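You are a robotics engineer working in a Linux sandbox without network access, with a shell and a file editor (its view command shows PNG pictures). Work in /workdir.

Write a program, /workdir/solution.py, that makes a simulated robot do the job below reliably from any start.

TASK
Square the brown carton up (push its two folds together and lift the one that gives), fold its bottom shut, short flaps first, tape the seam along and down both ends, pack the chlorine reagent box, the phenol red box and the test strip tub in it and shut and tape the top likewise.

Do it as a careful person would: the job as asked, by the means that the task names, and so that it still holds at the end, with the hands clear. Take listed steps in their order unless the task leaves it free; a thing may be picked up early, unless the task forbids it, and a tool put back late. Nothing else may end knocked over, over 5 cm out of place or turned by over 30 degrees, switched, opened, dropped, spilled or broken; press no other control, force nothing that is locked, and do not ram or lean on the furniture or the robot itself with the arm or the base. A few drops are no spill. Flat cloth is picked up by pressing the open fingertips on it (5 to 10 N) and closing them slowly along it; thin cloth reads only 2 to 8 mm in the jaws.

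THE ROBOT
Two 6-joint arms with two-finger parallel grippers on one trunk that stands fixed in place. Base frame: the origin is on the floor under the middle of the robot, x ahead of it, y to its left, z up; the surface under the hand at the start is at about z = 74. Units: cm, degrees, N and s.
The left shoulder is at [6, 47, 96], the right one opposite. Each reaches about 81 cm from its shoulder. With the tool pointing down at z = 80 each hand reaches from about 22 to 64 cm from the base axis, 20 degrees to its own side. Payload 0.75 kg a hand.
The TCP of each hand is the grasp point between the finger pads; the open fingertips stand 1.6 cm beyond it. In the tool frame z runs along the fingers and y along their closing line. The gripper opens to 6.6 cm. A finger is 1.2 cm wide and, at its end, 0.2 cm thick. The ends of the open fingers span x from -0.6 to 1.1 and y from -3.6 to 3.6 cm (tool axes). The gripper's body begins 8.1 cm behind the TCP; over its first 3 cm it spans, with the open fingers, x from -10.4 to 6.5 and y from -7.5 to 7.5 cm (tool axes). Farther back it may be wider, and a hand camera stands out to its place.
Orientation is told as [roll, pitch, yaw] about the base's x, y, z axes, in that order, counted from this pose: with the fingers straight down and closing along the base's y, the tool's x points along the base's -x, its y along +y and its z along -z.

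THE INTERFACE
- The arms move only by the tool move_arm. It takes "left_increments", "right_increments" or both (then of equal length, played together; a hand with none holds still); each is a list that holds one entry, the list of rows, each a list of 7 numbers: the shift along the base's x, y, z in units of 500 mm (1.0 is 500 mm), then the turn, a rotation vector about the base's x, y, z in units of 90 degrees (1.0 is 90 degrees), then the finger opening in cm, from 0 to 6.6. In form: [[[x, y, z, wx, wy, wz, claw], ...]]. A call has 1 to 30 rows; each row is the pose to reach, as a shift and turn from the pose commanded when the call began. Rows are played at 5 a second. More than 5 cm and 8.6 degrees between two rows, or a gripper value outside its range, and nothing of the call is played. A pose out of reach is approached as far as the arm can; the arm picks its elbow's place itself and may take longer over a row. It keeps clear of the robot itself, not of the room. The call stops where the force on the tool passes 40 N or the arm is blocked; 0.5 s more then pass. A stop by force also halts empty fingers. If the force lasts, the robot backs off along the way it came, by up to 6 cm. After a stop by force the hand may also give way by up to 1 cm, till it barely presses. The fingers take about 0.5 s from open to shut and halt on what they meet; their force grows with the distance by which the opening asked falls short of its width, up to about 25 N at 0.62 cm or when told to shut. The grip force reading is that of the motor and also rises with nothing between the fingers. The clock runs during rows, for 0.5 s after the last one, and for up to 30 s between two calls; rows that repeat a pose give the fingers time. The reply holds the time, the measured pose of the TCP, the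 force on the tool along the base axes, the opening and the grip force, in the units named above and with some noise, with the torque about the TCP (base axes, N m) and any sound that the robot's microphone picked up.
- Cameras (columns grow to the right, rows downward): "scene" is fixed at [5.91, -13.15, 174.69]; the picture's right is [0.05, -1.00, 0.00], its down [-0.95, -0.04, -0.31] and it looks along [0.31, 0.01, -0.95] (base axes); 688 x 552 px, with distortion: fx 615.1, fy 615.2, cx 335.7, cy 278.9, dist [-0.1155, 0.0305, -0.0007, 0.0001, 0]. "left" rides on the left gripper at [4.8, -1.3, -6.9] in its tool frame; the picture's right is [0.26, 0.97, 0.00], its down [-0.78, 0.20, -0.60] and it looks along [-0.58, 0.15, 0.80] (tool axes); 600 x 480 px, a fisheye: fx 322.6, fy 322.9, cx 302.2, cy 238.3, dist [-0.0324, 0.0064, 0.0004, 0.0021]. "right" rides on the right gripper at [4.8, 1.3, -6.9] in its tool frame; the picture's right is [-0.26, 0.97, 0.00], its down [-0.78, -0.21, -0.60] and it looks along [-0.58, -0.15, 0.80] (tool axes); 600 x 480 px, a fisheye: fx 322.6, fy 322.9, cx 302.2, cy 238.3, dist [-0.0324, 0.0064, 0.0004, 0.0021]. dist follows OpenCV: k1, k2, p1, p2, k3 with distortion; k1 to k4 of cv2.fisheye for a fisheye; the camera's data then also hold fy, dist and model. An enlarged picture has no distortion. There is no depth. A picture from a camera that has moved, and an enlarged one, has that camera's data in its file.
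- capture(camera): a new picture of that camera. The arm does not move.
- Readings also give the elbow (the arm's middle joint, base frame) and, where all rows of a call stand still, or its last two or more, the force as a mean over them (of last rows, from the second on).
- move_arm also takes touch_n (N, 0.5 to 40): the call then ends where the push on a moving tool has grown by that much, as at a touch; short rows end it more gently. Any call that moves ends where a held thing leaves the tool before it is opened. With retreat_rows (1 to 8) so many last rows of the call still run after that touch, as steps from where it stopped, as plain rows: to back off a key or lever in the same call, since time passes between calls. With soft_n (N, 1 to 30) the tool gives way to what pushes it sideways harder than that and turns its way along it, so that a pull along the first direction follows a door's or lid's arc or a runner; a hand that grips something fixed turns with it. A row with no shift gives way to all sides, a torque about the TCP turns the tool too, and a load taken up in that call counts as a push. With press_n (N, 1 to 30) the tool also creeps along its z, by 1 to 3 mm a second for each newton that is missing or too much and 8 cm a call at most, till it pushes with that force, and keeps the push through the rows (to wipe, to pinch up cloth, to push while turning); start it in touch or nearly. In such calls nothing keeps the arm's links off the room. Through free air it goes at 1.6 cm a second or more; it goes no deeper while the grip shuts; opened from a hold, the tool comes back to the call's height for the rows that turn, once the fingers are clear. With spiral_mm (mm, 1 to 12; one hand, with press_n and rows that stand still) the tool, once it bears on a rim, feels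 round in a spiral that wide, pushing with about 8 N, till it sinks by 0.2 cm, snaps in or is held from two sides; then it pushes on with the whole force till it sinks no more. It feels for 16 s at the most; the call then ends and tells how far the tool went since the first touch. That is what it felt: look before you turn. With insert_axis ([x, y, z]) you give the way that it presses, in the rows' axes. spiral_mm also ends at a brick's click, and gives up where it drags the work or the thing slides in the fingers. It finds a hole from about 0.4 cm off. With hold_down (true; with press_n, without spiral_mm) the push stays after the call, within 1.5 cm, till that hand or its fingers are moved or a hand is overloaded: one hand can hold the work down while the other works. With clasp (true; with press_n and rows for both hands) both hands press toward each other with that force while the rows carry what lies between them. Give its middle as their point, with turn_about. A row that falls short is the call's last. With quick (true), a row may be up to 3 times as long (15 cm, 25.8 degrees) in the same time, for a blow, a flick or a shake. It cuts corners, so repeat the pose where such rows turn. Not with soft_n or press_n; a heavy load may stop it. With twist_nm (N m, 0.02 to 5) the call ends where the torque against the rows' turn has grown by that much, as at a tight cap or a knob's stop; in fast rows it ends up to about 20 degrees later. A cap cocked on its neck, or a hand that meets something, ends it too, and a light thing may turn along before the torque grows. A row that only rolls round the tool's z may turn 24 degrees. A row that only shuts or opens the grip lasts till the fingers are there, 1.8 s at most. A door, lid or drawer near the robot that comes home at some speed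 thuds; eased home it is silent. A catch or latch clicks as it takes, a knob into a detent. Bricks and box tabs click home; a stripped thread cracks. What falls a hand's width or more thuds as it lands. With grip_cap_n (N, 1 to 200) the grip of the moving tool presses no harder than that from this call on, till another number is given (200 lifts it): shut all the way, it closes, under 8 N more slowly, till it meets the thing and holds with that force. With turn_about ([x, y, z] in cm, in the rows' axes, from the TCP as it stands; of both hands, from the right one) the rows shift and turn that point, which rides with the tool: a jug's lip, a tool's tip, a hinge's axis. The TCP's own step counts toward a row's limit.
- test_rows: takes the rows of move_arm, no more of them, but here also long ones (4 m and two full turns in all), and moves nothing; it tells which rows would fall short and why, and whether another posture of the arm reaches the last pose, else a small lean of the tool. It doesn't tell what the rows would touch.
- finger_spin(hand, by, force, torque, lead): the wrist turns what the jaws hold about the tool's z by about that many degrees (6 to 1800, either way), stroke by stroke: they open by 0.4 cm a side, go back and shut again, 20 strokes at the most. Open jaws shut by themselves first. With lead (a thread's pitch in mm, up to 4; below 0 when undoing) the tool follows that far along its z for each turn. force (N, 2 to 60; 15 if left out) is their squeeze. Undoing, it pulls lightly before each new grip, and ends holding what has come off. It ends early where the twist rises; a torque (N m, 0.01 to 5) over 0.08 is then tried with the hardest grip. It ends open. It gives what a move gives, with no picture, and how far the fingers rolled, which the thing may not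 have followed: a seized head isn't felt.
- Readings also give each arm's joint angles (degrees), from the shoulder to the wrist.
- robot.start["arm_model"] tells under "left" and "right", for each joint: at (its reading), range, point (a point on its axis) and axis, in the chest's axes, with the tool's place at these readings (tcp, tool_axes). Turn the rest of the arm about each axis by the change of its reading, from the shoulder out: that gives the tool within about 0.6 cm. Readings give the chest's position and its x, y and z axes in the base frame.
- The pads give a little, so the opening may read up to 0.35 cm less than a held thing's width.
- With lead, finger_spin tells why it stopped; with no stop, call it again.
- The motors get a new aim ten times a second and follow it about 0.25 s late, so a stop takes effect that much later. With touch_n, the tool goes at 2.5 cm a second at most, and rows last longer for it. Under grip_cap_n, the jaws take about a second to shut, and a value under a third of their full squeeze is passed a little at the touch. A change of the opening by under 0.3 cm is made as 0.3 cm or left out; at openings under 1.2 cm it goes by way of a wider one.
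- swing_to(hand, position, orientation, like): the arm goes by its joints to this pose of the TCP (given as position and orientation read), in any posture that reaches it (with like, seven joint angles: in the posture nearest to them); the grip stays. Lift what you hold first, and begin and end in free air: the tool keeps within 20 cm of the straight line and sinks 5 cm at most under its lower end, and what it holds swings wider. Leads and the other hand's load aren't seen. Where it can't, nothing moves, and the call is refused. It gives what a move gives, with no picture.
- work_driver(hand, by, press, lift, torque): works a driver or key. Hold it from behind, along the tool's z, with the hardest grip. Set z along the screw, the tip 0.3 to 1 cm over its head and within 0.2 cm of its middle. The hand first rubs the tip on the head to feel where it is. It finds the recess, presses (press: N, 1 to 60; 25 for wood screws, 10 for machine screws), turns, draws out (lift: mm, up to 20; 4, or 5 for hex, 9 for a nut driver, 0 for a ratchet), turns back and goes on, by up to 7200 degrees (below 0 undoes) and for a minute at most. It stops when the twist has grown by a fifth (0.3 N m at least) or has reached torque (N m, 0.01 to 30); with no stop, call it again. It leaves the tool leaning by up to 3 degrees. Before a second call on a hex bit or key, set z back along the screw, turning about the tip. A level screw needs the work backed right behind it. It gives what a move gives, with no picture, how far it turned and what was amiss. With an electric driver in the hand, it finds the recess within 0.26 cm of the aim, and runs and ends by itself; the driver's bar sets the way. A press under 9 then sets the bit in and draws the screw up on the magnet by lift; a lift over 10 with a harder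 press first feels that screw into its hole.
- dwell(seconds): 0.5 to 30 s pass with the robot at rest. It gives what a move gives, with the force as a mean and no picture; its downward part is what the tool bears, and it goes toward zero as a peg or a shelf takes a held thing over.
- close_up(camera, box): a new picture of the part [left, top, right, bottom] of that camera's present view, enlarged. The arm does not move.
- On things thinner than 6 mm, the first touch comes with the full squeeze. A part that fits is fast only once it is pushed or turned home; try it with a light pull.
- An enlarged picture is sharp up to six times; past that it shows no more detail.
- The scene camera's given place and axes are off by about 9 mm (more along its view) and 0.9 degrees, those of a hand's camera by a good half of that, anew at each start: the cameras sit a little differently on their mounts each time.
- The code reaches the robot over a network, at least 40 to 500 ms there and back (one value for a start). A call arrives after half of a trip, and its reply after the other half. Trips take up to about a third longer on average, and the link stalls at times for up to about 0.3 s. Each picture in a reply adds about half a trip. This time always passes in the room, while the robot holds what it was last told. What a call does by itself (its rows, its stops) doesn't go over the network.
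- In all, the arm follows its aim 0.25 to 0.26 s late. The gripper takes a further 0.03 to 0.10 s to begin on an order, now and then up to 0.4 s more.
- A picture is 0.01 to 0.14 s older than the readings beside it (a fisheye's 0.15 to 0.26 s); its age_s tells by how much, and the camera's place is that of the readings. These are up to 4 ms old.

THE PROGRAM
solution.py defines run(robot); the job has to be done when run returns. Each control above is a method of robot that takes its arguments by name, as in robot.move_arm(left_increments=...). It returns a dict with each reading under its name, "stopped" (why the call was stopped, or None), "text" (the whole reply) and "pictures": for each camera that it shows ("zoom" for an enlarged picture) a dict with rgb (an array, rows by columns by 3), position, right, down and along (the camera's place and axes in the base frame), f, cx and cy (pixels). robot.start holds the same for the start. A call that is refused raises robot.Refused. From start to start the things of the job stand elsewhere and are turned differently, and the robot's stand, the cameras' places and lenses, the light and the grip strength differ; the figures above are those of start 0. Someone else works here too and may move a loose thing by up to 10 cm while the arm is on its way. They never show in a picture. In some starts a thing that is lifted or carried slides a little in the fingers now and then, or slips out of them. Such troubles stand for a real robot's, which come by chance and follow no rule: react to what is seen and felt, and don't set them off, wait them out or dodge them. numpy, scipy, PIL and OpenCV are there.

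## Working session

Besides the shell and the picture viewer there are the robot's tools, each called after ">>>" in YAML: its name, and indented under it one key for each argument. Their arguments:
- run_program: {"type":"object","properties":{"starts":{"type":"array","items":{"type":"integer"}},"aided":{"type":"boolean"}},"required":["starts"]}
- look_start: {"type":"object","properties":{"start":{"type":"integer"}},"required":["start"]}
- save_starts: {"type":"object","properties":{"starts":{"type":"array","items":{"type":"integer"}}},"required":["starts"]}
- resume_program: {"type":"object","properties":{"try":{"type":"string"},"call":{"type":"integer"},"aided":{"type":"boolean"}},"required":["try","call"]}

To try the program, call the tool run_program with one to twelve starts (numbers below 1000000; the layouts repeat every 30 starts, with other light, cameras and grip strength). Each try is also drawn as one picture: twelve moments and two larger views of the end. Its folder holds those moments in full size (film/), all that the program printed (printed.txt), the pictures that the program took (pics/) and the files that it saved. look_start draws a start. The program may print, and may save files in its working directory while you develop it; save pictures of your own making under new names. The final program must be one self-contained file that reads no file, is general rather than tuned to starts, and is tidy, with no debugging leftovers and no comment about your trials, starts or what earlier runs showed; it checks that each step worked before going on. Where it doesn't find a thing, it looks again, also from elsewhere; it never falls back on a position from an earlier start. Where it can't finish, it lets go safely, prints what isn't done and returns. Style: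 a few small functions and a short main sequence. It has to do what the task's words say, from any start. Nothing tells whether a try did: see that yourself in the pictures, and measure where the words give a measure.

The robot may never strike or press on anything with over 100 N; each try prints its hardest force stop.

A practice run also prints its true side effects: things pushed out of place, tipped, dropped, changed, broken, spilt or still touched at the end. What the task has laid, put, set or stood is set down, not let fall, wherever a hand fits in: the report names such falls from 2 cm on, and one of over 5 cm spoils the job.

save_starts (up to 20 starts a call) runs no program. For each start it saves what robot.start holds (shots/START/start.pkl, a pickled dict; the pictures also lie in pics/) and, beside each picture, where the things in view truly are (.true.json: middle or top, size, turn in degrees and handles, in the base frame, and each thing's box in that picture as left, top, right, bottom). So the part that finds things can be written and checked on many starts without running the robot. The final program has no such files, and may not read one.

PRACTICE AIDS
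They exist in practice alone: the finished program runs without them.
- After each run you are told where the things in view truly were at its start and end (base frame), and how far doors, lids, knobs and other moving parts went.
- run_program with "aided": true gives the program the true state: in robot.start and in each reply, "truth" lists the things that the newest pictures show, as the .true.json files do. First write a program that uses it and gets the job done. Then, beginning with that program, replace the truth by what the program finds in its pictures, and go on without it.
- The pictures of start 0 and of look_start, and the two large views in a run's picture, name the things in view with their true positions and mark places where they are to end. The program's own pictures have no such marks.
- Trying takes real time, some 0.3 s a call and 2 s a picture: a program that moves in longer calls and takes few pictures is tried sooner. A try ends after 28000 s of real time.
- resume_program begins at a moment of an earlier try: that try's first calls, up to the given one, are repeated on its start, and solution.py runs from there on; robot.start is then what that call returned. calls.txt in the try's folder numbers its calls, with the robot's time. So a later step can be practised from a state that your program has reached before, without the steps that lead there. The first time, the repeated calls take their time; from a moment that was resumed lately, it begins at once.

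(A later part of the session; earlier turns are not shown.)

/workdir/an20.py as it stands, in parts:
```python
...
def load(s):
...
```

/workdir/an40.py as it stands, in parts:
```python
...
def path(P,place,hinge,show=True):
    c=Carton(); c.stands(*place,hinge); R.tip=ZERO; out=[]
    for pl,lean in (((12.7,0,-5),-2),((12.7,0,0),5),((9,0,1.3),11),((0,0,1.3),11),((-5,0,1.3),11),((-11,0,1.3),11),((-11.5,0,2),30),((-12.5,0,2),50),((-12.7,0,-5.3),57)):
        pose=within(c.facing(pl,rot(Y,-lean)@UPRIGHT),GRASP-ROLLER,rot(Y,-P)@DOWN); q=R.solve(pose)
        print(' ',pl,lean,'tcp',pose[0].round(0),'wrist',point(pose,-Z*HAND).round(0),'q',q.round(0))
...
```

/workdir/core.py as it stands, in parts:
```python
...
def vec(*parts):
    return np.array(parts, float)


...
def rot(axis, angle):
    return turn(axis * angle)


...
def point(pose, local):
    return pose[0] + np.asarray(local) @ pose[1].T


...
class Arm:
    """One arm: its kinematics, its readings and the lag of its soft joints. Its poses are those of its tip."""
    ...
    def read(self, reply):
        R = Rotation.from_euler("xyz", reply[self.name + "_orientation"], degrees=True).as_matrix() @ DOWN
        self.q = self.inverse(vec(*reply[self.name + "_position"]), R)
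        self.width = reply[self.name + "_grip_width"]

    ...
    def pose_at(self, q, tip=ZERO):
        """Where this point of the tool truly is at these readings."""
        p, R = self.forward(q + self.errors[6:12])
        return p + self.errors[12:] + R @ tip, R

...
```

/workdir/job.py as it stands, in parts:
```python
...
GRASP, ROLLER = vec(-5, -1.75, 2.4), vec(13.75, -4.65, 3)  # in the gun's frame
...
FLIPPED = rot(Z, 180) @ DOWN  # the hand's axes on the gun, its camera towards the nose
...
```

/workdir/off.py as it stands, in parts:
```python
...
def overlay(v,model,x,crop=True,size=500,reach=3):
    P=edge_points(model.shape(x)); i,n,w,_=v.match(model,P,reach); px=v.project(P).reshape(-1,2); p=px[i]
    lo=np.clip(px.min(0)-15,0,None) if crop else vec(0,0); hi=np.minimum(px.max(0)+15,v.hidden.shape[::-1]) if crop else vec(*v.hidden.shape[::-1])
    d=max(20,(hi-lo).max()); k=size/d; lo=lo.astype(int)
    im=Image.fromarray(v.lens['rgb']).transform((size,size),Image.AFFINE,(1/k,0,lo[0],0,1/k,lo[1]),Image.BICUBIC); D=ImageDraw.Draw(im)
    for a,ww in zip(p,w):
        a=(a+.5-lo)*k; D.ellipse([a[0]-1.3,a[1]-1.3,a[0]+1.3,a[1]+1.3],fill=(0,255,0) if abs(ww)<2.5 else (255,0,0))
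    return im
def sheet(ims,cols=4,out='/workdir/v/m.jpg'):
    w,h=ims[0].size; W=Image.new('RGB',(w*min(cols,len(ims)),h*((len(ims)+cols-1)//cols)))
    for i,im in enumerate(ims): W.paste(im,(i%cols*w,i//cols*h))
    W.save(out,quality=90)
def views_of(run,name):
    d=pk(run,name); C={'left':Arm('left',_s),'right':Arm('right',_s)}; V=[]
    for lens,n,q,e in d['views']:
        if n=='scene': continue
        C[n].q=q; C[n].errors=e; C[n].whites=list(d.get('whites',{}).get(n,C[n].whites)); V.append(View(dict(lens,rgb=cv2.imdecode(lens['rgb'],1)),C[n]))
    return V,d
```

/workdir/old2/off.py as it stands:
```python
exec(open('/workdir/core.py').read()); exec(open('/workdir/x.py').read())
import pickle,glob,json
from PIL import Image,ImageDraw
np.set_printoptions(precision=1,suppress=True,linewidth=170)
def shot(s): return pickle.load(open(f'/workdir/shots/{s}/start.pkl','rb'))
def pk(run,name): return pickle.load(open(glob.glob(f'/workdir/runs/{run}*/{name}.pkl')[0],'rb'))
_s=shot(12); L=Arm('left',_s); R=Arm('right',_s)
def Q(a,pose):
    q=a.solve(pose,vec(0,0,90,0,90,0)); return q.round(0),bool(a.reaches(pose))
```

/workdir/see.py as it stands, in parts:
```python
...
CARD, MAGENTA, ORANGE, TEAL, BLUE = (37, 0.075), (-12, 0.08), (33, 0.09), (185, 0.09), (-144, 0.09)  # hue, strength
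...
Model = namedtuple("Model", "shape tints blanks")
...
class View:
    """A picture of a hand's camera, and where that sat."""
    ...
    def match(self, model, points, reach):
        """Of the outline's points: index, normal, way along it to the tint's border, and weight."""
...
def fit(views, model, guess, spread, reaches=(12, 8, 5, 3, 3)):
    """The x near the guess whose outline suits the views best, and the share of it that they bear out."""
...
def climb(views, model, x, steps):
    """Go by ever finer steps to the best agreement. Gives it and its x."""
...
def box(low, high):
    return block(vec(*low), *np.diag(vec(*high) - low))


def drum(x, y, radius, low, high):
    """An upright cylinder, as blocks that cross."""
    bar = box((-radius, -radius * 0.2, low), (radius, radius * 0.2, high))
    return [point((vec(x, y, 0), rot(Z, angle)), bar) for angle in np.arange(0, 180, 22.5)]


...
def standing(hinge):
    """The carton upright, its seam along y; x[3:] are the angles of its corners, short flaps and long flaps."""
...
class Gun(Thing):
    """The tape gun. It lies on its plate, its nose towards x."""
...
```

```bash
cd /workdir; for s in 0 1 2 4 6 8 9 10 11 12 16; do echo "## $s"; grep SIGHT runs/127_start$s/log.txt | sed -E 's/SIGHT\| //; s/ w2.*//; s/ C\[[^]]*\]//; s/ ro .*//; s/tip\[(-?[0-9]+)[^]]*\]/x\1/' | head -7 | tr '\n' ';'; echo; done
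```

```text
## 0
[364] [40 -0.5 -0.6] s0.44 x14 p41 k-1 [-0.1 0.5 -0];[370] [46.1 -1 -0.8] s0.48 x12 p48 k-1 [-0.6 0.6 -0.2];[385] [37.7 -0.8 -0] s0.58 x-14 p44 k-1 [0 0.4 -0.9];[390] [30 -1.6 1] s0.00 x-13 p41 k-8 [-0.2 0.6 -1];[462] [38.5 -0.4 0.1] s0.42 x14 p41 k-1 [-0.5 0.3 -0.2];[468] [44.5 -1.3 -0.5] s0.49 x13 p47 k-1 [-1.1 0.2 -0.5];[483] [35.7 -0.7 0.9] s0.39 x-13 p47 k-1 [-1 0.3 -1.1];
## 1
[377] [38.6 -0.4 -0.6] s0.34 x14 p39 k-0 [-0.5 0 0];[383] [45 -1 -0.5] s0.28 x12 p47 k-0 [-1 0 -0.3];[454] [37.8 -0.4 -0.3] s0.25 x14 p39 k-1 [-0.5 0.1 -0.2];[521] [39.4 -0.5 -0.6] s0.30 x14 p39 k-1 [-0.4 0.1 -0.2];[528] [42.9 -0.6 -0.2] s0.24 x13 p47 k-0 [-0.9 0 -0.5];[597] [37.8 -0.5 -0.3] s0.28 x14 p40 k-1 [-0.6 0.1 -0.4];
## 2
[374] [39.7 -0.6 -0.7] s0.53 x14 p39 k-1 [-0.2 0.2 -0];[380] [46.1 -1.3 -0.8] s0.50 x12 p48 k0 [-0.8 0.2 -0.3];[386] [45.8 -2 -1.6] s0.66 x12 p46 k1 [-1.2 0.1 -0.5];[460] [39.3 -0 -0.2] s0.46 x14 p40 k-1 [0 0.3 -0.2];[466] [46.4 -1 -0.7] s0.47 x12 p49 k0 [-0.6 0.3 -0.5];[481] [43.9 -0.6 -0.3] s0.71 x-13 p46 k-1 [-0.3 0.1 -0.7];[822] [39 -0.3 -0.5] s0.28 x14 p39 k-1 [-0.1 0.2 -0.2];
## 4
[462] [36.8 0 -0] s0.44 x14 p40 k-1 [-0.1 0.3 -0.2];[468] [41.4 -0.6 -0.6] s0.42 x12 p43 k-1 [-0.4 0.3 -0.3];[483] [40 -0.5 -0.4] s0.73 x-13 p42 k-1 [-0.1 0.2 -0.8];[790] [38.5 -0.1 -0.4] s0.26 x14 p40 k-1 [-0 0.2 -0.3];[859] [36.9 0.1 -0.2] s0.23 x14 p39 k-1 [-0.1 0.1 -0.4];[927] [38.8 -0.6 -0.6] s0.42 x14 p41 k-1 [-0.3 0.1 -0.5];[933] [40.7 -0.8 -0.7] s0.37 x13 p43 k-1 [-0.5 0 -0.6];
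## 6
[421] [38.9 -0 -0.4] s0.49 x14 p39 k-0 [-0.1 0.3 -0.2];[427] [40.6 -0.4 -0.5] s0.58 x13 p42 k0 [-0.5 0.3 -0.3];[442] [37.5 -0.4 0.4] s0.49 x-13 p45 k-1 [-0.8 0.4 -0.4];[755] [38.9 0 -0.3] s0.69 x14 p39 k-0 [-0.1 0.2 -0.4];[761] [37.2 0 0.1] s0.61 x12 p42 k0 [-0.5 0.3 -0.5];[776] [42.2 -0.6 -0.5] s0.43 x-13 p40 k-0 [-0.2 0.3 -0.4];
## 8
[406] [39.2 -0.2 -0.4] s0.40 x14 p40 k0 [-0.2 0.1 -0.2];[412] [45.5 -0.9 -0.7] s0.45 x12 p48 k0 [-0.6 0.1 -0.5];[496] [38.6 -0.4 -0.4] s0.27 x14 p39 k-1 [-0.4 -0 -0.4];[567] [41.5 -0.4 -0.4] s0.30 x14 p43 k-0 [-0.5 -0 -0.4];[637] [37.1 -0.1 -0.2] s0.31 x14 p39 k-1 [-0.3 0.1 -0.5];[643] [44.8 -0.8 -0.6] s0.40 x13 p47 k-0 [-0.6 0.1 -0.6];[658] [42 -0.7 -0.4] s0.78 x-13 p44 k0 [-0.4 0.1 -0.6];
## 9
[369] [40 -0.3 -0.5] s0.72 x14 p39 k-0 [-0.4 0.5 0.4];[375] [43.9 -0.8 -0.4] s0.62 x12 p45 k-0 [-0.8 0.5 0.2];[390] [44.3 -0.9 -0.5] s0.75 x-13 p46 k0 [-0.3 0.8 -0.8];[688] [38.7 -0.4 -0.4] s0.65 x14 p39 k-0 [-0.5 0.2 0.1];[694] [42.8 -0.8 -0.2] s0.54 x12 p45 k-1 [-0.9 0.3 0.1];[709] [42.2 -0.8 -0.3] s0.73 x-13 p45 k-0 [-0.7 0.7 -1.1];
## 10
[376] [37.8 -0.1 -0.3] s0.36 x14 p40 k-0 [-0.2 0.2 -0.3];[382] [46.2 -1.1 -0.9] s0.43 x12 p48 k0 [-0.7 0.2 -0.7];[460] [36.9 0 -0.2] s0.35 x14 p38 k-0 [-0.2 -0 -0.6];[466] [45.8 -0.9 -0.5] s0.36 x12 p48 k0 [-0.7 -0.1 -0.9];[481] [45.3 -0.9 -0.3] s0.73 x-13 p48 k-0 [-0.6 0 -0.6];[802] [38.9 -0.2 -0.5] s0.25 x14 p39 k0 [-0.3 -0.1 -0.7];[870] [40.5 -0.5 -0.7] s0.39 x14 p40 k-0 [-0.3 -0.1 -0.7];
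## 11
[504] [38.6 -0.4 0.5] s0.28 x14 p37 k-1 [-1.5 -0.1 0.4];[594] [37.5 -0.4 0.2] s0.37 x14 p39 k-1 [-0.9 -0.1 -0.6];[600] [37.2 -0.4 0.4] s0.33 x12 p42 k-0 [-1.2 -0.1 -0.6];[615] [33 -1.2 0.6] s0.00 x-13 p42 k-1 [-1.3 -0.1 -0.5];[677] [38.4 -0.4 0] s0.30 x14 p38 k-1 [-0.9 -0.1 -0.1];[684] [37.8 -0.4 0.2] s0.30 x12 p40 k0 [-1.3 -0.1 -0.2];
## 12
[408] [37.6 -0.4 -0.5] s0.57 x14 p39 k-0 [-0.3 0 -0];[414] [37.6 -0.3 -0.1] s0.46 x13 p46 k1 [-0.8 0 -0.2];
## 16
[364] [41.5 -0.4 -0.3] s0.35 x14 p43 k-0 [-0.2 0.2 -0.3];[370] [43 -0.7 -0.2] s0.37 x13 p46 k0 [-0.6 0.2 -0.4];[385] [41.9 -0.6 -0.1] s0.63 x-13 p45 k-0 [-0.4 0.3 -0.4];[702] [39.9 -0.1 -0.5] s0.24 x14 p39 k-0 [-0.1 0.2 -0.2];[807] [37.5 -0.1 -0] s0.27 x14 p40 k-0 [-0.3 0.1 -0.6];[877] [42.3 -0.5 -0.3] s0.44 x14 p44 k-1 [-0.5 0.1 -0.7];[883] [42.7 -0.7 -0.2] s0.54 x12 p46 k-0 [-0.8 0 -0.8];
```

```bash
cd /workdir; cat > hub.py <<'E'
exec(open('off.py').read()); exec(open('job.py').read())
import re,os
def cases(runs):
    for d in sorted(sum([glob.glob(f'runs/{r}*') for r in runs],[])):
        for l in open(d+'/log.txt'):
            m=re.match(r'\[(\d+)\] SIGHT\| \[(.*?)\] s([\d.]+) tip\[(.*?)\] C\[(.*?)\] p(-?\d+) k(-?\d+) \[(.*?)\] ro \[(.*?)\] w([\d.]+)(.*)',l)
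            if m and os.path.exists(f'{d}/hub{int(m[1]):04d}.pkl'):
                f=lambda s:np.array(s.split(),float)
                yield dict(run=d[5:]+'/'[:0],call=int(m[1]),fit=f(m[2]),s=float(m[3]),tip=f(m[4]),C=f(m[5]),p=float(m[6]),k=float(m[7]),d=f(m[8]),ro=f(m[9]),stale='STALE' in m[11])
def view(c):
    d=pickle.load(open(f"runs/{c['run']}/hub{c['call']:04d}.pkl",'rb')); lens,n,q,e=d['views'][0]; a=Arm('right',_s); a.q=q; a.errors=e; a.whites=list(d['whites']['right'])
    return View(dict(lens,rgb=cv2.imdecode(lens['rgb'],1)),a)
def hubmodel(v):
    return Model(lambda x: point(v.arm.pose_at(v.q), (Gun.hub - GRASP - vec(*x[1:],0)) @ rot(Y, -x[0]) @ FLIPPED),(BLUE,),0)
E
cat > an58.py <<'E'
exec(open('hub.py').read())
C=list(cases(['127'])); print(len(C))
want=[('0',483),('0',390),('1',383),('1',454),('4',859),('6',442),('6',761),('11',615),('12',414),('9',369),('16',702),('11',504)]
ims=[]
for s,n in want:
    c=[c for c in C if c['run']=='127_start'+s and c['call']==n][0]; v=view(c); im=overlay(v,hubmodel(v),c['fit'],False,600)
    a=np.array(im); h=cv2.Canny(v.hidden.astype(np.uint8)*255,50,100)>0; a[:480][h]=(255,255,0)
    im=Image.fromarray(a).crop((0,0,400,240)); ImageDraw.Draw(im).text((250,5),f"{s} {n} p{c['p']:.0f} fit{c['fit'][0]:.0f}",fill=(255,0,255)); ims.append(im)
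sheet(ims,3)
E
python3 an58.py
```

```text
90
```

View /workdir/v/m.jpg

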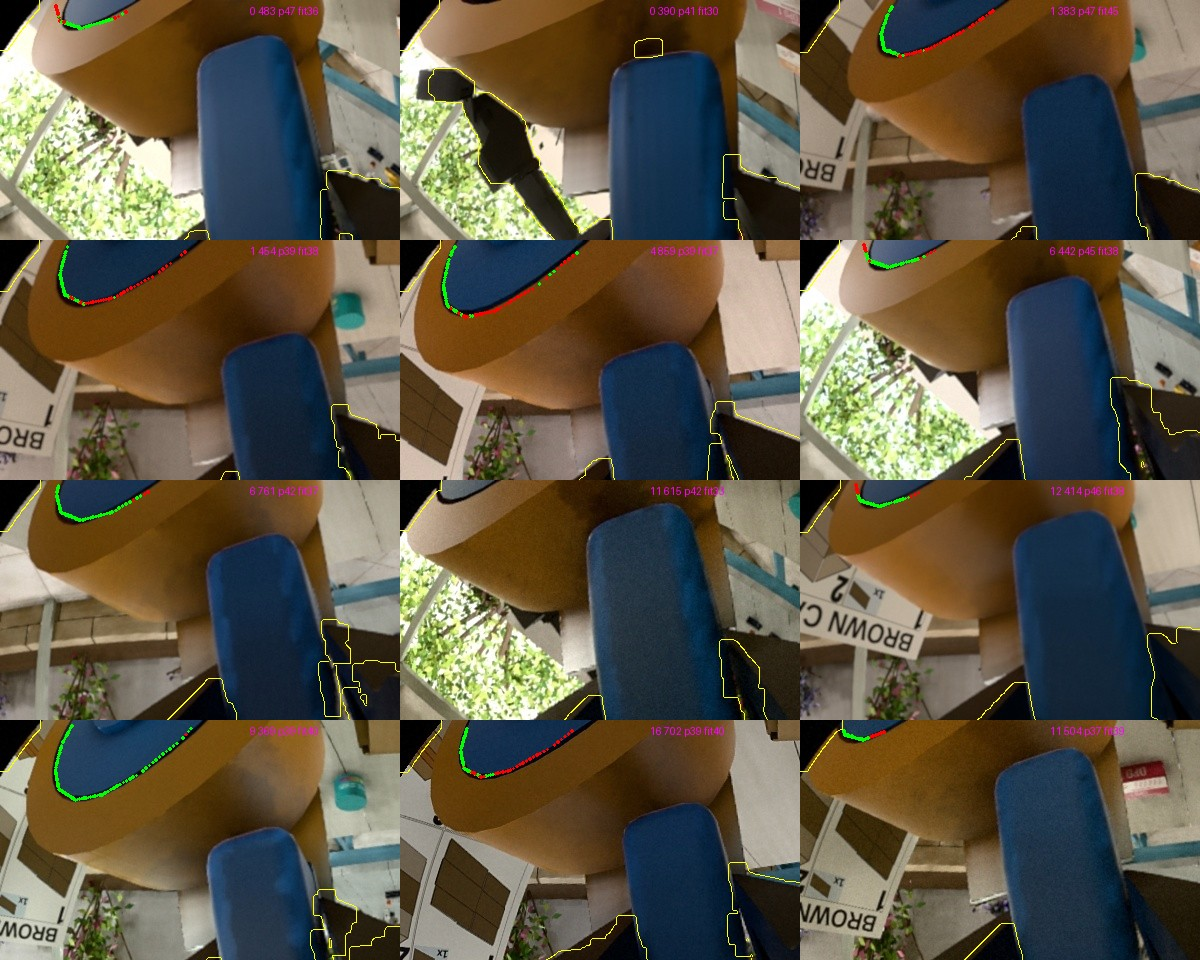

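```bash
cd /workdir; cat > an59.py <<'E'
exec(open('hub.py').read())
C=[c for c in cases(['127']) if not c['stale'] and abs(c['k'])<3]; print(len(C))
V=[view(c) for c in C]
for c in C: c['lat']=(c['p']-42)*.327+c['d'][2]
def rounded(lo,hi,r):
    lo,hi=vec(*lo),vec(*hi); return [box(lo+r*np.array(m),hi-r*np.array(m)) for m in ((0,1,1),(1,0,1),(1,1,0),(.3,.3,.3))]
def model(v,B,tints,blanks=0):
    return Model(lambda x: point(v.arm.pose_at(v.q), (B - GRASP - x[1:4]) @ rot(Y, -x[0]) @ FLIPPED),tints,blanks)
def test(name,B,tints,blanks,sp,show=False):
    R=[]
    for c,v in zip(C,V):
        M=model(v,np.array(B),tints,blanks); a,x=climb([v],M,vec(42,-.4,0,-.2),sp); x,s=fit([v],M,x,sp); R.append([c['lat'],(x[0]-42)*.327+x[3],s,c['p'],*x,c['tip'][0]])
        c[name]=x,M
    R=np.array(R); e=R[:,1]-R[:,0]; print(name,'bias',np.median(e).round(2),'sd',e.std().round(2),'p90',np.percentile(abs(e-np.median(e)),[50,90,100]).round(2),'corr',np.corrcoef(R[:,0],R[:,1])[0,1].round(2),'s',np.percentile(R[:,2],[0,10,50]).round(2),'x',np.median(R[:,4:8],0),'truth sd',R[:,0].std().round(2),'near bias',np.median(e[R[:,-1]<0]).round(2))
    return R
if __name__=='__main__':
    H=rounded((-12,-2.75,1.45),(-1.95,-.75,4.25),.4)
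    test('handle',H,(BLUE,),0,vec(3,.4,.15,.2))
    for r in (4.9,5.2,5.5):
        test(f'roll{r}',[*drum(3.97,.9,r,.55,5.35),*drum(3.97,.9,3.7,5.3,5.4),Gun.handle],(ORANGE,),9,vec(3,.4,.15,.2))
    ims=[]
    for i in range(0,len(C),len(C)//4)[:4]:
        for n in ('handle','roll5.2'): ims.append(overlay(V[i],C[i][n][1],C[i][n][0],False,600).crop((0,0,420,480)).resize((315,360)))
    sheet(ims,4)
E
time python3 an59.py
```

```text
88
handle bias -0.99 sd 2.36 p90 [ 0.83  4.3  10.46] corr 0.36 s [0.15 0.3  0.45] x [38.38 -0.5  -0.16 -0.21] truth sd 0.99 near bias -0.32
roll4.9 bias -0.25 sd 1.72 p90 [0.42 3.53 7.43] corr 0.43 s [0.11 0.23 0.41] x [42.85  0.04 -0.09 -0.54] truth sd 0.99 near bias 3.7
roll5.2 bias -0.15 sd 1.86 p90 [0.28 3.78 8.49] corr 0.43 s [0.12 0.25 0.51] x [43.22 -0.11 -0.03 -0.52] truth sd 0.99 near bias 3.66
roll5.5 bias 0.03 sd 1.87 p90 [0.35 3.76 8.75] corr 0.43 s [0.14 0.27 0.53] x [41.86 -0.5  -0.2  -0.24] truth sd 0.99 near bias 3.87
real	1m13.506s
user	1m10.992s
sys	0m0.551s
```

View /workdir/v/m.jpg

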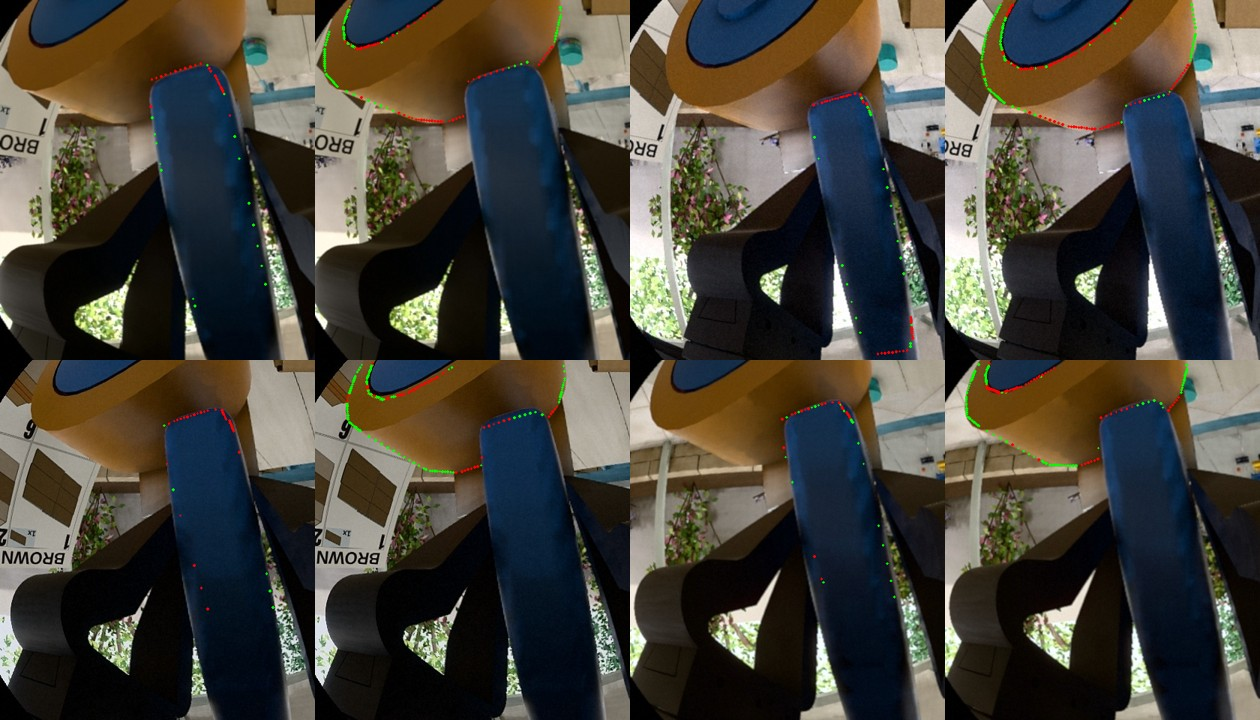

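```bash
cd /workdir; cat > an60.py <<'E'
src=open('an59.py').read().split("if __name__")[0]; exec(src)
keepi=[i for i,c in enumerate(C) if c['tip'][0]>0]; C=[C[i] for i in keepi]; V=[V[i] for i in keepi]; print(len(C))
import warnings; warnings.simplefilter('ignore')
for r,rh in ((5.2,3.7),(5.35,3.7),(5.35,3.8)):
    R=test(f'roll{r}/{rh}',[*drum(3.97,.9,r,.55,5.35),*drum(3.97,.9,rh,5.3,5.4),Gun.handle],(ORANGE,),9,vec(3,.4,.15,.2))
R=test(f'nohub',[*drum(3.97,.9,5.3,.55,5.35),Gun.handle],(ORANGE,BLUE),0,vec(3,.4,.15,.2))
R=test(f'noz',[*drum(3.97,.9,5.3,.55,5.35),*drum(3.97,.9,3.7,5.3,5.4),Gun.handle],(ORANGE,),9,vec(3,.4,.15,.01))
e=R[:,1]-R[:,0]
for c,r,d in zip(C,R,e):
    if abs(d-np.median(e))>.5: print(c['run'],c['call'],r.round(1),d.round(1),c['d'])
E
python3 an60.py
```

```text
88
71
roll5.2/3.7 bias -0.19 sd 0.58 p90 [0.19 0.68 2.5 ] corr 0.83 s [0.2  0.45 0.54] x [40.86  0.05 -0.04 -0.51] truth sd 1.04 near bias nan
roll5.35/3.7 bias -0.14 sd 0.55 p90 [0.24 0.68 1.92] corr 0.85 s [0.31 0.46 0.57] x [40.69 -0.19 -0.12 -0.37] truth sd 1.04 near bias nan
roll5.35/3.8 bias -0.01 sd 0.52 p90 [0.26 0.79 1.69] corr 0.87 s [0.27 0.46 0.56] x [41.52 -0.2  -0.11 -0.43] truth sd 1.04 near bias nan
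nohub bias 9.64 sd 2.99 p90 [1.05 7.33 9.76] corr -0.05 s [0.14 0.19 0.29] x [71.73 -5.61 -0.06 -0.51] truth sd 1.04 near bias nan
noz bias -0.3 sd 0.54 p90 [0.24 0.75 2.06] corr 0.86 s [0.32 0.44 0.55] x [39.43 -0.14 -0.1  -0.24] truth sd 1.04 near bias nan
127_start0 364 [-0.3 -1.4  0.4 41.  38.5  0.1  0.1 -0.2 14.5] -1.0 [-0.1  0.5 -0. ]
127_start0 370 [ 1.8  0.8  0.4 48.  44.9 -0.7 -0.1 -0.2 12.9] -1.0 [-0.6  0.6 -0.2]
127_start0 556 [-1.6 -0.1  0.3 32.  42.4  0.1 -0.2 -0.2 14.6] 1.5 [-1.2  0.4  1.7]
127_start0 627 [-1.3 -1.1  0.4 39.  39.4 -0.1  0.1 -0.2 14.6] 0.2 [-0.4  0.4 -0.3]
127_start10 460 [-1.9 -1.7  0.6 38.  37.5  0.  -0.1 -0.2 14.5] 0.2 [-0.2 -0.  -0.6]
127_start10 802 [-1.7 -1.4  0.6 39.  38.6  0.  -0.1 -0.3 14.5] 0.3 [-0.3 -0.1 -0.7]
127_start11 504 [-1.2 -0.1  0.5 37.  41.9 -1.2  0.1 -0.1 14.8] 1.1 [-1.5 -0.1  0.4]
127_start11 594 [-1.6 -0.1  0.5 39.  42.5 -0.6  0.1 -0.3 14.3] 1.5 [-0.9 -0.1 -0.6]
127_start11 600 [-0.6  0.1  0.6 42.  42.9 -1.  -0.1 -0.2 12.7] 0.7 [-1.2 -0.1 -0.6]
127_start11 677 [-1.4  0.4  0.3 38.  43.7 -0.5 -0.1 -0.2 14.3] 1.8 [-0.9 -0.1 -0.1]
127_start11 684 [-0.9 -0.6  0.5 40.  40.9 -0.7 -0.  -0.2 12.9] 0.3 [-1.3 -0.1 -0.2]
127_start12 408 [-1.  -0.5  0.6 39.  41.5  0.  -0.2 -0.3 14.5] 0.5 [-0.3  0.  -0. ]
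127_start12 414 [ 1.1  0.   0.6 46.  42.9 -0.2 -0.2 -0.3 13. ] -1.1 [-0.8  0.  -0.2]
127_start2 466 [ 1.8  0.9  0.6 49.  45.  -0.4 -0.2 -0.1 12.9] -0.9 [-0.6  0.3 -0.5]
127_start4 927 [-0.8 -1.7  0.5 41.  37.7 -0.1 -0.1 -0.2 14.5] -0.8 [-0.3  0.1 -0.5]
127_start8 412 [ 1.5  0.6  0.6 48.  44.6 -0.4 -0.2 -0.2 12.6] -0.8 [-0.6  0.1 -0.5]
127_start9 375 [ 1.2  0.4  0.5 45.  43.7 -0.8 -0.1 -0.2 12.8] -0.8 [-0.8  0.5  0.2]
```

```bash
cd /workdir; cat > tl <<'E'
#!/bin/bash
# tl RUN from to : compact gun trace
awk -F'[][]' -v a=$2 -v b=$3 '$2>=a&&$2<=b' runs/$1/log.txt | sed -E "s/ T[-0-9.]+//; s/\] [^|]*\|/]/; s/'//g; s/ \[[-0-9. ]+\] ro/ ro/" | cut -c1-${4:-135}
E
chmod +x tl; ./tl 127_start12 408 440; echo; ./tl 127_start10 377 396; echo; ./tl 127_start8 413 427
```

```text
[408] [37.6 -0.4 -0.5] s0.57 tip[14.5 -1.5 -5] C[0.1 0.7 0.6] p39 k-0 ro [14.5 -0.9 -5.4] w2.19
[409] [14.1 0 -5.3] e[0.2 0 0.2] F18 C[0.1 0.7 0.6] p40 k-1 ro [13.8 0.7 -5.7] w2.19
[410] [10.2 0.3 -5.9] e[-0.3 0.3 -0.4] F24 C[0 0.8 0.9] p40 k8 ro [12.9 1 -6.8] w2.39
[411] [10 0.2 -3.1] e[-0.5 0.2 -0.6] F23 C[-0.1 0.7 1.1] p40 k8 ro [12.7 1 -3.9] w2.39 [rip]
[412] [9.8 0.4 -0.5] e[-0.7 0.4 -0.5] F15 C[-0.2 0.7 0.9] p40 k8 ro [12.6 1.2 -1.1] w2.39 [rip]
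[413] [13 0.1 0.1] e[0 0.1 0.1] F18 C[0 0.7 0.9] p46 k0 ro [13.1 2.6 -0.8] w2.19 [rip]
[414] [37.6 -0.3 -0.1] s0.46 tip[13 -0.5 0.1] C[0 0.7 0.9] p46 k1 ro [13.3 2.8 -0.8] w2.19
[415] [9.1 -0.1 3.2] e[-0.1 -0.1 -0.5] F17 C[0 0.7 0.9] p46 k0 ro [9.4 3.2 2.2] w2.19
[419] [1.8 -0.3 2.8] e[0.8 -0.3 -0] F13 C[0 0.7 0.9] p45 k-0 ro [1.8 2.5 1.9] w2.19 [snap]
[421] [-9.4 -0.1 2.7] e[0.6 -0.1 -0.1] F11 C[-0 0.7 0.8] p44 k-1 ro [-9.4 2.6 1.9] w2.19
[426] [-12 -0.4 2] e[-0.4 -0.4 -0.8] F2 C[0 0.8 0.9] p44 k-0 ro [-12 2.2 1.2] w2.19
[427] [-11.9 0 3.3] e[-0.3 0 -0.1] F10 C[0 0.8 0.9] p44 k-1 ro [-12.1 2.8 2.5] w2.19
[428] [-14 0 2.5] e[-0.4 0 -0.3] F2 C[0 0.8 0.9] p44 k-0 ro [-13.7 2.7 2.1] w2.19
[429] [-14 0.2 5.4] e[-0.4 0.2 -0.4] F11 C[-0.3 0.5 0.4] p44 k-0 ro [-13.6 2.9 4.8] w2.19
[431] [9 -42.1 9.2] e[-0.1 0.2 -0.1] F9 C[12.3 -30.8 14.7] p47 k-0 ro [-5.6 -41.2 -4] w2.19
[433] [8.9 -42.1 9.1] e[-0.2 0.2 -0.2] F7 C[20.3 -33.5 58.1] p48 k-0 ro [23 -40.2 -4.3] w2.19
[434] [8 -44.9 2.6] e[-0.2 0.2 -0.2] F10 C[20.3 -33.5 58.1] p48 k-0 ro [25.8 -43.5 -5.2] w2.19
[435] [7.3 -45.2 -9.9] e[0.2 0.2 0.3] F7 C[20.3 -33.5 58.1] p28 k-0 ro [25.8 -43.7 -14.6] w2.19
[436] [5.5 -45.5 -15.2] e[-0.2 0.3 -0] F7 C[20.3 -33.5 58.1] p1 k-0 ro [24.1 -44 -14.8] w2.17
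[437] [5.4 -45.5 -15.4] e[-0.3 0.3 -0.2] F4 C[20.3 -33.5 58.1] p-0 k-1 ro [24.1 -44.1 -14.7] w6.55
[438] [5.6 -45.3 -3.1] e[-0.1 0.4 0.1] F7 C[20.3 -33.5 58.1] p0 k-0 ro [24.1 -44.1 -14.6] w6.55
[438] TROUBLE the tape does not stick to the seam [tape, lay_strip, tape_seam]
[438] L[42.1 -4.1 99] e[0 0.1 1] F[3 -2 -1] w0.0 R[34 -52.4 88.6] e[-0 0.4 0.1] F[1 -1 -7] C[64.7, -40.6, 74.2] y19 t0 W=89 bb=53 fb=42

[377] [13.9 0 -5.2] e[0 0 0.3] F17 C[-0.1 0.4 0.3] p39 k-0 ro [13.7 0.2 -5.6] w2.2
[378] [9.2 0.3 -5.6] e[-1.3 0.3 -0.1] F22 C[-0.1 0.4 0.3] p39 k11 ro [12.6 0.7 -6.5] w2.49
[379] [9 0.2 -3.2] e[-1.5 0.2 -0.7] F15 C[-0.2 0.4 0.3] p39 k11 ro [12.4 0.7 -3.8] w2.49 [rip]
[380] [8.9 0.4 -0.3] e[-1.6 0.4 -0.3] F13 C[-0.2 0.4 0.1] p39 k11 ro [12.5 0.9 -0.8] w2.49 [rip]
[381] [12.7 0.1 0] e[-0.3 0.1 0] F17 C[-0.2 0.4 0] p48 k0 ro [12.6 2.9 -0.8] w2.2
[382] [46.2 -1.1 -0.9] s0.43 tip[12.7 2.2 -0.1] C[-0.2 0.4 0] p48 k0 ro [12.6 2.9 -0.8] w2.2
[383] [9.1 -0 3.4] e[-0.1 -0 -0.3] F15 C[-0.2 0.5 0.3] p48 k-0 ro [9.1 0.6 2.6] w2.2
[387] [1.6 -0.4 2.5] e[0.6 -0.4 -0.2] F12 C[-0.2 0.5 0.3] p43 k-0 ro [1.4 -1.3 1.8] w2.2 [rip, rip]
[389] [-9.6 -0.3 2.5] e[0.4 -0.3 -0.2] F10 C[-0.2 0.5 0.3] p42 k0 ro [-9.6 -1.2 1.8] w2.2 [snap]
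[394] [-11.8 -0.4 1.9] e[-0.2 -0.4 -0.8] F7 C[-0.2 0.6 0.3] p42 k-0 ro [-12 -1.4 1.4] w2.2
[395] [-11.8 -0.2 2.9] e[-0.2 -0.2 -0.4] F8 C[-0.2 0.6 0.3] p43 k-0 ro [-12 -0.9 2.2] w2.2
[396] [-14 -0.2 2.4] e[-0.4 -0.2 -0.3] F1 C[-0.2 0.6 0.1] p42 k-1 ro [-14 -1.1 1.8] w2.2

[413] [8.9 -0.3 3] e[-0.3 -0.3 -0.7] F15 C[0 0.4 0.6] p48 k-0 ro [8.9 0.7 2.4] w2.18
[417] [1.5 -0.5 2.5] e[0.5 -0.5 -0.1] F11 C[0.1 0.5 0.4] p45 k-0 ro [1.4 -0.4 1.9] w2.18 [rip, rip, rip]
[419] [-9.7 -0.5 2.3] e[0.3 -0.5 -0.2] F11 C[0.1 0.5 0.3] p43 k-0 ro [-9.8 -1.1 1.8] w2.18 [rip]
[424] [-11.4 -0.7 1.9] e[0.2 -0.7 -0.7] F10 C[0.1 0.5 0.4] p42 k-0 ro [-11.5 -1.5 1.3] w2.18 [snap]
[425] [-12.2 -0.4 2.7] e[-0.6 -0.4 -0.4] F8 C[0.1 0.5 0.4] p43 k-0 ro [-12.3 -1 2.3] w2.18
[426] [-14.1 -0.3 2] e[-0.5 -0.3 -0.6] F2 C[0.1 0.5 0.4] p43 k-1 ro [-14.1 -0.9 1.6] w2.18
[427] [-14.1 -0.2 4.9] e[-0.5 -0.2 -0.7] F10 C[0 0.9 0.9] p43 k-1 ro [-14.1 -0.7 4.5] w2.18
```

```bash
cd /workdir; ./tl 127_start2 375 392 | cut -c1-120; echo; awk '/== 5 /{p=1} p' runs/127_start5/log.txt | head -16 | cut -c1-150; echo; ./tl 127_start11 470 536 | grep -vE 'wall|e\[.*p(3|4)[0-9] k' | cut -c1-130; grep -h -E '^\[(48[5-9]|49[0-9]|50[0-4])\]' runs/127_start11/log.txt | grep -o -E '^\[[0-9]+\]|p-?[0-9]+ k-?[0-9]+ \[[^]]*\]' | tr '\n' ' '
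```

```text
[375] [14.1 -0.1 -5.6] e[0.2 -0.1 -0.1] F10 C[0.1 0.4 1.3] p39 k-1 ro [13.7 -0.2 -5.8] w2.18
[376] [9.5 0.3 -6] e[-1 0.3 -0.5] F17 C[0 0.4 1.3] p39 k11 ro [12.9 0.2 -6.9] w2.52
[377] [9.4 0 -3.6] e[-1.1 0 -1.1] F14 C[0 0.4 1.3] p39 k11 ro [12.8 -0.1 -4.2] w2.52
[378] [9.3 0.3 -0.6] e[-1.2 0.3 -0.6] F12 C[0 0.4 1.3] p39 k10 ro [12.6 0.2 -1.1] w2.52
[379] [12.9 -0.2 -0.2] e[-0.1 -0.2 -0.2] F17 C[0 0.4 1.3] p48 k0 ro [12.8 2.1 -1] w2.18
[380] [46.1 -1.3 -0.8] s0.50 tip[12.9 1.9 -0.2] C[0 0.4 1.3] p48 k0 ro [12.8 2.1 -1] w2.18
[381] [13.6 -0.3 -5.9] e[-0.3 -0.3 -0.4] F9 C[0 0.4 1.3] p47 k0 ro [13.4 -0.1 -6.8] w2.18
[382] [9.3 0.2 -6.1] e[-0.9 0.2 -0.6] F21 C[-0.2 0.3 0.8] p45 k10 ro [12.8 0 -7.5] w2.52
[383] [9 0.5 -3] e[-1.2 0.5 -0.5] F12 C[-0.2 0.3 0.5] p45 k10 ro [12.5 0.1 -4.1] w2.55
[384] [8.8 0.4 -0.7] e[-1.4 0.4 -0.7] F14 C[-0.3 0.2 0.8] p45 k11 ro [12.6 0.1 -1.6] w2.55
[385] [12.8 -0.1 -0.2] e[-0.2 -0.1 -0.2] F17 C[-0.2 0.2 0.8] p46 k1 ro [13 -0.7 -1.5] w2.18
[386] [45.8 -2 -1.6] s0.66 tip[12.8 -0.2 -0.2] C[-0.2 0.2 0.8] p46 k1 ro [13 -0.7 -1.5] w2.18
[387] [13.8 -0.1 -5.8] e[-0.1 -0.1 -0.3] F16 C[-0.2 0.2 0.8] p46 k0 ro [13.7 -0.5 -7.2] w2.18
[388] [8.5 0.4 -6.1] e[-1.5 0.4 -0.6] F21 C[-0.3 0.3 0] p43 k12 ro [12.5 -0.4 -8] w2.63
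[389] [8.1 0.2 -3.4] e[-1.9 0.2 -0.9] F14 C[-0.6 0.1 -0] p43 k12 ro [12.3 -0.8 -5.1] w2.63
[390] [8 0.4 -0.8] e[-2 0.4 -0.8] F15 C[-0.7 -0 -0] p43 k12 ro [12.3 -0.5 -2.2] w2.6
[391] [12.8 -0.1 -0.1] e[-0.2 -0.1 -0.1] F16 C[-0.4 0.1 -0.3] p46 k3 ro [13.8 -0.4 -1.8] w2.18
[392] [13 -0.2 5.7] e[0 -0.2 -0.3] F20 C[-0.3 0.3 -0.5] p46 k3 ro [14.1 -0.7 4.1] w2.18

[348] == 5 fold the short bottom flaps t=608
[352] find carton lr [39.5 0.1 -1.3 87.3 -0.2 4.3 -0.2 1.1] err [-0.4 -0.6 -1.8] s0.86 moved 0.1 W=90 bt=1 lb=1 rb=1
[355] stayed True 0.63 [0.2 -0.2 3.8 -0.1 0 0 0 -0]
[365] find carton lr [39.6 -0.4 -2.4 86 88 88 -1.2 -0.9] err [-0.4 -0.6 -1.7] s0.75 moved 0.5 W=87 bb=-1 fb=-1 ft=2 lb=91 rb=94
[365] == 6 fold the long bottom flaps t=658
[369] find carton lr [39.6 -0.4 -2.5 85.9 88 88 -1.2 -0.6] err [-0.4 -0.6 -1.7] s0.76 moved 0.0 W=87 bb=-1 fb=-1 ft=2 lb=91 rb=94
[372] stayed True 0.7 [-0.4 0.2 2.3 0.7 0 0 -0.4 -0.2]
[381] find carton lr [36.5 -7.1 75.7 90.4 88 88 -3.7 1.5] err [-0.5 -0.2 -4.3] s0.83 moved 0.1 W=87 bb=-1 ft=1 lb=82 rb=90
[396] find carton lr [37.5 -7 74.8 90.9 88 88 -1.3 2.8] err [-0.4 -0.1 -5.1] s0.80 moved 1.0 W=87 bb=-1 ft=1 lb=82 rb=87
[408] find carton lr [37.1 -7 75.3 90.8 88 88 -3.5 0.5] err [-0.5 -0.2 -5] s0.81 moved 0.6 W=87 bb=-1 bt=1 ft=1 lb=82 rb=87
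[420] find carton lr [37.2 -7.1 75.5 90.9 88 88 -1.8 -0.2] err [-0.5 -0.2 -4.5] s0.82 moved 0.7 W=87 bb=-1 bt=1 lb=82 rb=87
[431] TROUBLE the carton does not turn into place ['fold_long_flaps', 'swivel']
[431] L[33.8 24.4 110.7] e[0.1 0 -0.1] F[-1 1 0] R[35 -14.7 97.3] e[-0.1 -0.1 -0.2] F[-2 -1 2] w4.98 C[36.2, -14.3, 86.6] y-10 t90 W=87 bb=-1 bt=1 lb=
[441] find carton lr [37.3 -6.9 75.4 90.9 88 88 -1.4 0.7] err [-0.5 -0.1 -4.8] s0.82 moved 0.8 W=87 bb=-1 bt=1 lb=82 rb=87
[454] find carton lr [37.4 -6.8 75.1 90.6 88 88 -1 2.2] err [-0.4 -0.2 -4.8] s0.83 moved 0.9 W=87 bb=-1 bt=1 lb=82 rb=87
[469] find carton lr [37.5 -6.9 74.6 90.9 88 88 -1 1.4] err [-0.5 -0.1 -5.1] s0.81 moved 1.0 W=87 bb=-1 bt=1 lb=82 rb=87

[475] [18.1 -43.1 -15.1] e[-0.2 -0.1 -0.1] F7 C[0.1 0.1 -0.9] p-0 k-8 ro [36.6 -43.7 -14.7] w6.59 [taker=1.77]
[478] [18.3 -43.1 -15.1] e[0.1 -0.1 -0] F6 C[0.1 0.1 -0.9] p0 k-6 ro [36.7 -43.1 -14.7] w2.27
[480] [8.3 -41.9 9.3] e[0.1 0.1 0] F9 C[0.1 0.1 -0.9] p52 k-0 ro [21.2 -41 -5.5] w2.16
[494] [8 -41.9 9.4] e[-0.2 0.1 0.1] F6 C[0 0.3 -0.4] p50 k-1 ro [-5.3 -40.7 -5.2] w2.16
[495] [0.9 -24.9 -0.2] e[-0.1 0.2 -0.1] F8 C[0 0.3 -0.4] p53 k-1 ro [0.8 -21.1 -2.5] w2.16
[496] [1 -14.6 -2.8] e[-0 0 -0] F11 C[0 0.4 0.1] p53 k-1 ro [0.9 -10.7 -4.6] w2.16
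[497] [1.1 -14.4 -2.7] e[0.1 0.2 0] F10 C[0 0.4 0.1] p53 k-1 ro [1 -10.6 -4.5] w2.19
[504] [38.6 -0.4 0.5] s0.28 tip[14.8 -0.1 -5] C[0 0.4 0.1] p37 k-1 ro [14.9 -1.4 -6.4] w2.16
[509] [20.2 -42.4 2.9] e[-0.1 0.1 -0] F6 C[0 0.4 0.4] p56 k-1 ro [36.9 -41.6 -8.8] w2.16
[510] [19.3 -42.6 -9.6] e[0.2 0.3 0.5] F9 C[0 0.4 0.4] p25 k-1 ro [38.6 -41.1 -14.7] w2.19
[511] [17.4 -43 -14.4] e[-0.2 0.2 0.7] F21 C[0 0.4 0.4] p-0 k-1 ro [36.8 -41.3 -14.7] w2.16
[512] [17.2 -43.1 -15.2] e[-0.5 0.2 -0.2] F5 C[0 0.4 0.4] p-1 k-1 ro [36.8 -41.3 -14.7] w6.59
[513] [17.4 -43 -2.9] e[-0.3 0.2 0.2] F6 C[0 0.4 0.4] p-0 k-1 ro [36.8 -41.3 -14.6] w6.59
[513] TROUBLE the tape gun has slipped in the hand [tape, lay_strip, tape_far_end]
[513] L[28.5 -6 97.9] e[-0.2 -0.1 0.1] F[-2 5 -2] w4.89 R[47 -52.4 88.8] e[-0.2 0.2 0.2] F[0 0 -6] C[34.7, -14.5, 86.6] y-9 t90 W=
[524] find carton lr [36.6 -7 81.8 88.4 88 88 52.1 55.7] err [0.6 -0.1 0.5] s0.86 moved 0.2 W=89 bb=53 bt=2 fb=53 lb=88 rb=88
[526] NOT FOUND tape gun 0.54 [51.7 -50.3 5]
[528] find tape g r [52.3 -50.3 4.9] err [0.6 -0 -0.1] s0.71 moved 0.7
[532] find tape g rr [52.3 -50.3 4.5] err [0.6 -0 -0.5] s0.61 moved 0.0
[534] NOT FOUND tape gun 0.58 [51.7 -50.3 5]
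[534] TROUBLE the tape gun is not to be seen [tape, __enter__, wielding]
[534] L[33.6 24.6 111] e[-0.1 0.1 0.1] F[3 -0 0] R[46.2 -52.6 88.3] e[0.2 -0 -0.1] F[-2 0 1] C[34.6, -14.5, 86.6] y-9 t90 W=89 bb=
[494] p50 k-1 [-0.8 0.1 -0.1] [495] p53 k-1 [-1.5 -0.1 0.3] [496] p53 k-1 [-1.6 -0.2 0.1] [497] p53 k-1 [-1.6 -0.2 0.2] [498] p37 k-1 [-1.4 -0.1 0.4] [499] p37 k-1 [-1.5 -0.2 0.4] [500] p37 k-1 [-1.6 -0.2 0.4] [504] p37 k-1 [-1.5 -0.1 0.4] 
```

```bash
cd /workdir; grep -h calib runs/127_start*/log.txt | grep -v '==' | cut -c1-175; ./tl 127_start2 460 465 | cut -c1-120; grep -E 'find carton' runs/127_start2/log.txt | awk -F'[][]' '$2>300&&$2<470' | cut -c1-140; cat > an61.py <<'E'
exec(open('off.py').read())
ims=[]
V,d=views_of('127_start5','f0396'); M=standing(d['hinge'])
x,s=fit(V,M,d['x'],vec(1.5,1.5,8,*[12]*5)); print(x,s)
for v in V: ims.append(overlay(v,M,x,True,420))
V,d=views_of('127_start11','f0534'); g=Gun(); x,s=fit(V,g.model,d['x'],g.spread); print(x,s)
ims.append(overlay(V[0],g.model,x,True,420)); sheet(ims,3)
E
python3 an61.py
```

```text
[32] calib 0.94 11 L [-0.1 -0.2 -0.5 -0 -0.2 0.1 -0.1 0 0.2 0.4 -1.5 -2.8 0.3 -0.4 -0.1] R [-0.3 0.2 0.5 -0.4 -0.4 0 0.6 -0.6 0.3 -4.4 -2 1.4 -0.3 0.4 -0.2]
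[49] calib 0.99 19 L [0.3 0 0.2 -0.1 -0.4 0.1 -0 -0.4 0.2 0.6 0.2 -2.2 0.3 -0 -0.4] R [0.1 -0 0.1 -0 0.2 0.2 0.6 -0.4 0.2 -2.5 -0.4 5.1 -0.3 0 0.1]
[45] calib 0.99 17 L [0.1 0.2 -0.5 0.1 -0.2 -0.1 -0.2 -0.9 0.2 1.2 -1.1 1.6 0.1 0.1 -0.6] R [0.9 0.1 -0.9 -0.1 0.3 0 0.1 -0 -0.2 0.5 -1.6 1 -0.1 -0.1 0]
[50] calib 0.98 20 L [0.4 0.1 -0.4 -0.4 -0.1 0.1 -0.2 -0.5 0.1 0.3 -0.7 -2.9 0.5 -0.1 -0.5] R [-1.1 0.1 1.1 -0.7 -0.4 -0 1 0.1 -0.9 -2.6 -2.3 0.8 -0.5 0.1 -0.1]
[50] calib 0.99 20 L [-0.6 0.6 0.5 -0.2 -0 -0.1 -0.2 -0.1 0.1 0.7 2.9 1.2 0.4 -0.1 -0.3] R [-0.8 -0.4 0.4 -0.1 -0.4 -0.1 0.7 -0.3 -0.1 -2.2 1.3 -2.4 -0.4 0.1 -0.1]
[50] calib 0.99 20 L [-0.3 -0.2 -0.2 -0.6 -0.4 0.1 0.1 -0.2 -0.2 0.5 -0.7 -3.2 -0.1 0.1 -0.3] R [-0.3 -0 -0.2 0.2 -0.1 0 -0.2 0.3 -0.2 0.3 0.4 0.9 0.1 -0.1 0.3]
[51] calib 0.99 20 L [-0.5 0.2 1 -0.1 -0.5 0 -0.4 -0.4 0.4 1.8 0.3 -1.4 0.3 -0.2 -0.5] R [-0.1 0.7 -0 -0.1 0.2 -0.1 0.4 0.1 -0.1 -2.3 0.2 -2.2 -0.3 0.2 0.1]
[40] calib 0.99 15 L [0.5 -0.2 -0.7 -0.2 -0.2 0.2 -1 -0.5 0.3 4.4 -2 -7.7 -0.1 0 -0.5] R [-0 0.4 0.2 -0.2 -0.3 0.1 -1.2 0.1 0 1.4 1.1 5.7 0.1 -0.1 0.3]
[45] calib 0.98 17 L [-0.4 0.6 0.3 -0.3 0.7 -0 -0.2 -0.4 0.7 1.6 2.4 -0.7 0.7 -0.3 -0.5] R [0 0.2 0.5 0.2 -0.3 0 1.6 0.4 0.1 -7.7 -0.3 0.7 -0.7 0.3 0.4]
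[45] calib 0.98 17 L [0.9 0.1 -1.2 -0.2 0.2 0.1 -0.8 -0.6 -0.1 1.2 0.7 -3.4 0.1 0.1 -0.4] R [-0.6 0 -0.3 -0.4 -0.8 -0.1 -0.6 0.6 -0.9 1.6 -1 -1.4 -0.1 -0.1 0.2]
[45] calib 0.99 17 L [0.1 0.1 -0.4 -0 -0.3 -0 -0.3 -0.6 0.5 2.5 -1.1 1.1 0.1 0.2 -0.4] R [0.8 0.4 -0.8 0.1 0.2 -0.1 -0.1 -0.1 -0.4 -0.1 1 -3 -0.1 -0.3 -0.1]
[52] calib 0.94 21 L [-0.1 -0 0.2 -0.1 -0 -0.1 -0 -0.5 -0.3 4.3 -0.3 2.1 0.4 -0.2 -0.5] R [0.4 0.5 0.1 0.4 -0.5 -0.1 0.9 -0.1 0.4 -7.2 1.7 -2.9 -0.4 0.2 0.1]
[460] [39.3 -0 -0.2] s0.46 tip[14.4 -0.8 -5.1] C[-0.1 0.5 1.2] p40 k-1 ro [14 -0.7 -5.2] w2.18
[461] [13.9 0.1 -5.3] e[0 0.1 0.2] F16 C[-0.1 0.5 1.2] p40 k-1 ro [13.5 0.2 -5.3] w2.18
[462] [9.3 0.5 -5.5] e[-1.2 0.5 0] F21 C[-0.2 0.7 1.4] p39 k10 ro [12.5 0.6 -6.2] w2.52
[463] [9.2 0.6 -2.5] e[-1.3 0.6 -0] F14 C[-0.2 0.7 1.4] p40 k10 ro [12.4 0.7 -3] w2.52 [rip]
[464] [9.2 0.4 -0.3] e[-1.3 0.4 -0.3] F12 C[-0.2 0.7 1.4] p40 k10 ro [12.4 0.5 -0.5] w2.52
[465] [12.9 0.1 0.3] e[-0.1 0.1 0.3] F17 C[-0.2 0.7 1.4] p48 k-0 ro [12.6 2.4 -0.3] w2.18 [rip]
[309] find carton lr [36.3 -7.1 76.8 89.7 88 88 -3.2 -1.3] err [-0.3 0.2 -3.4] s0.85 moved 0.2 W=87 bb=-1 bt=1 fb=-1 ft=1 lb=89 rb=89
[323] find carton lr [36.7 -6.5 76.2 92.3 88 88 44 42.5] err [-0.2 0.2 -0.7] s0.87 moved 0.7 W=87 bb=42 bt=-1 fb=45 ft=2 lb=88 rb=88
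[327] find carton lr [36.6 -6.5 76.5 92.4 88 88 43.8 42.1] err [-0.3 0.2 -0.4] s0.86 moved 0.1 W=87 bb=42 bt=-1 fb=45 ft=2 lb=88 rb=88
[411] find carton lr [36.2 -6.4 74.6 91.2 88 88 55.1 47] err [-0.4 0 -1.4] s0.83 moved 0.4 W=90 bb=53 bt=1 fb=53 lb=88 rb=88
[37.44 -6.98 74.85 90.99 88.   88.   -1.86  2.47] 0.8186451878013211
[ 52.04 -50.46   4.75] 0.6424267016593229
```

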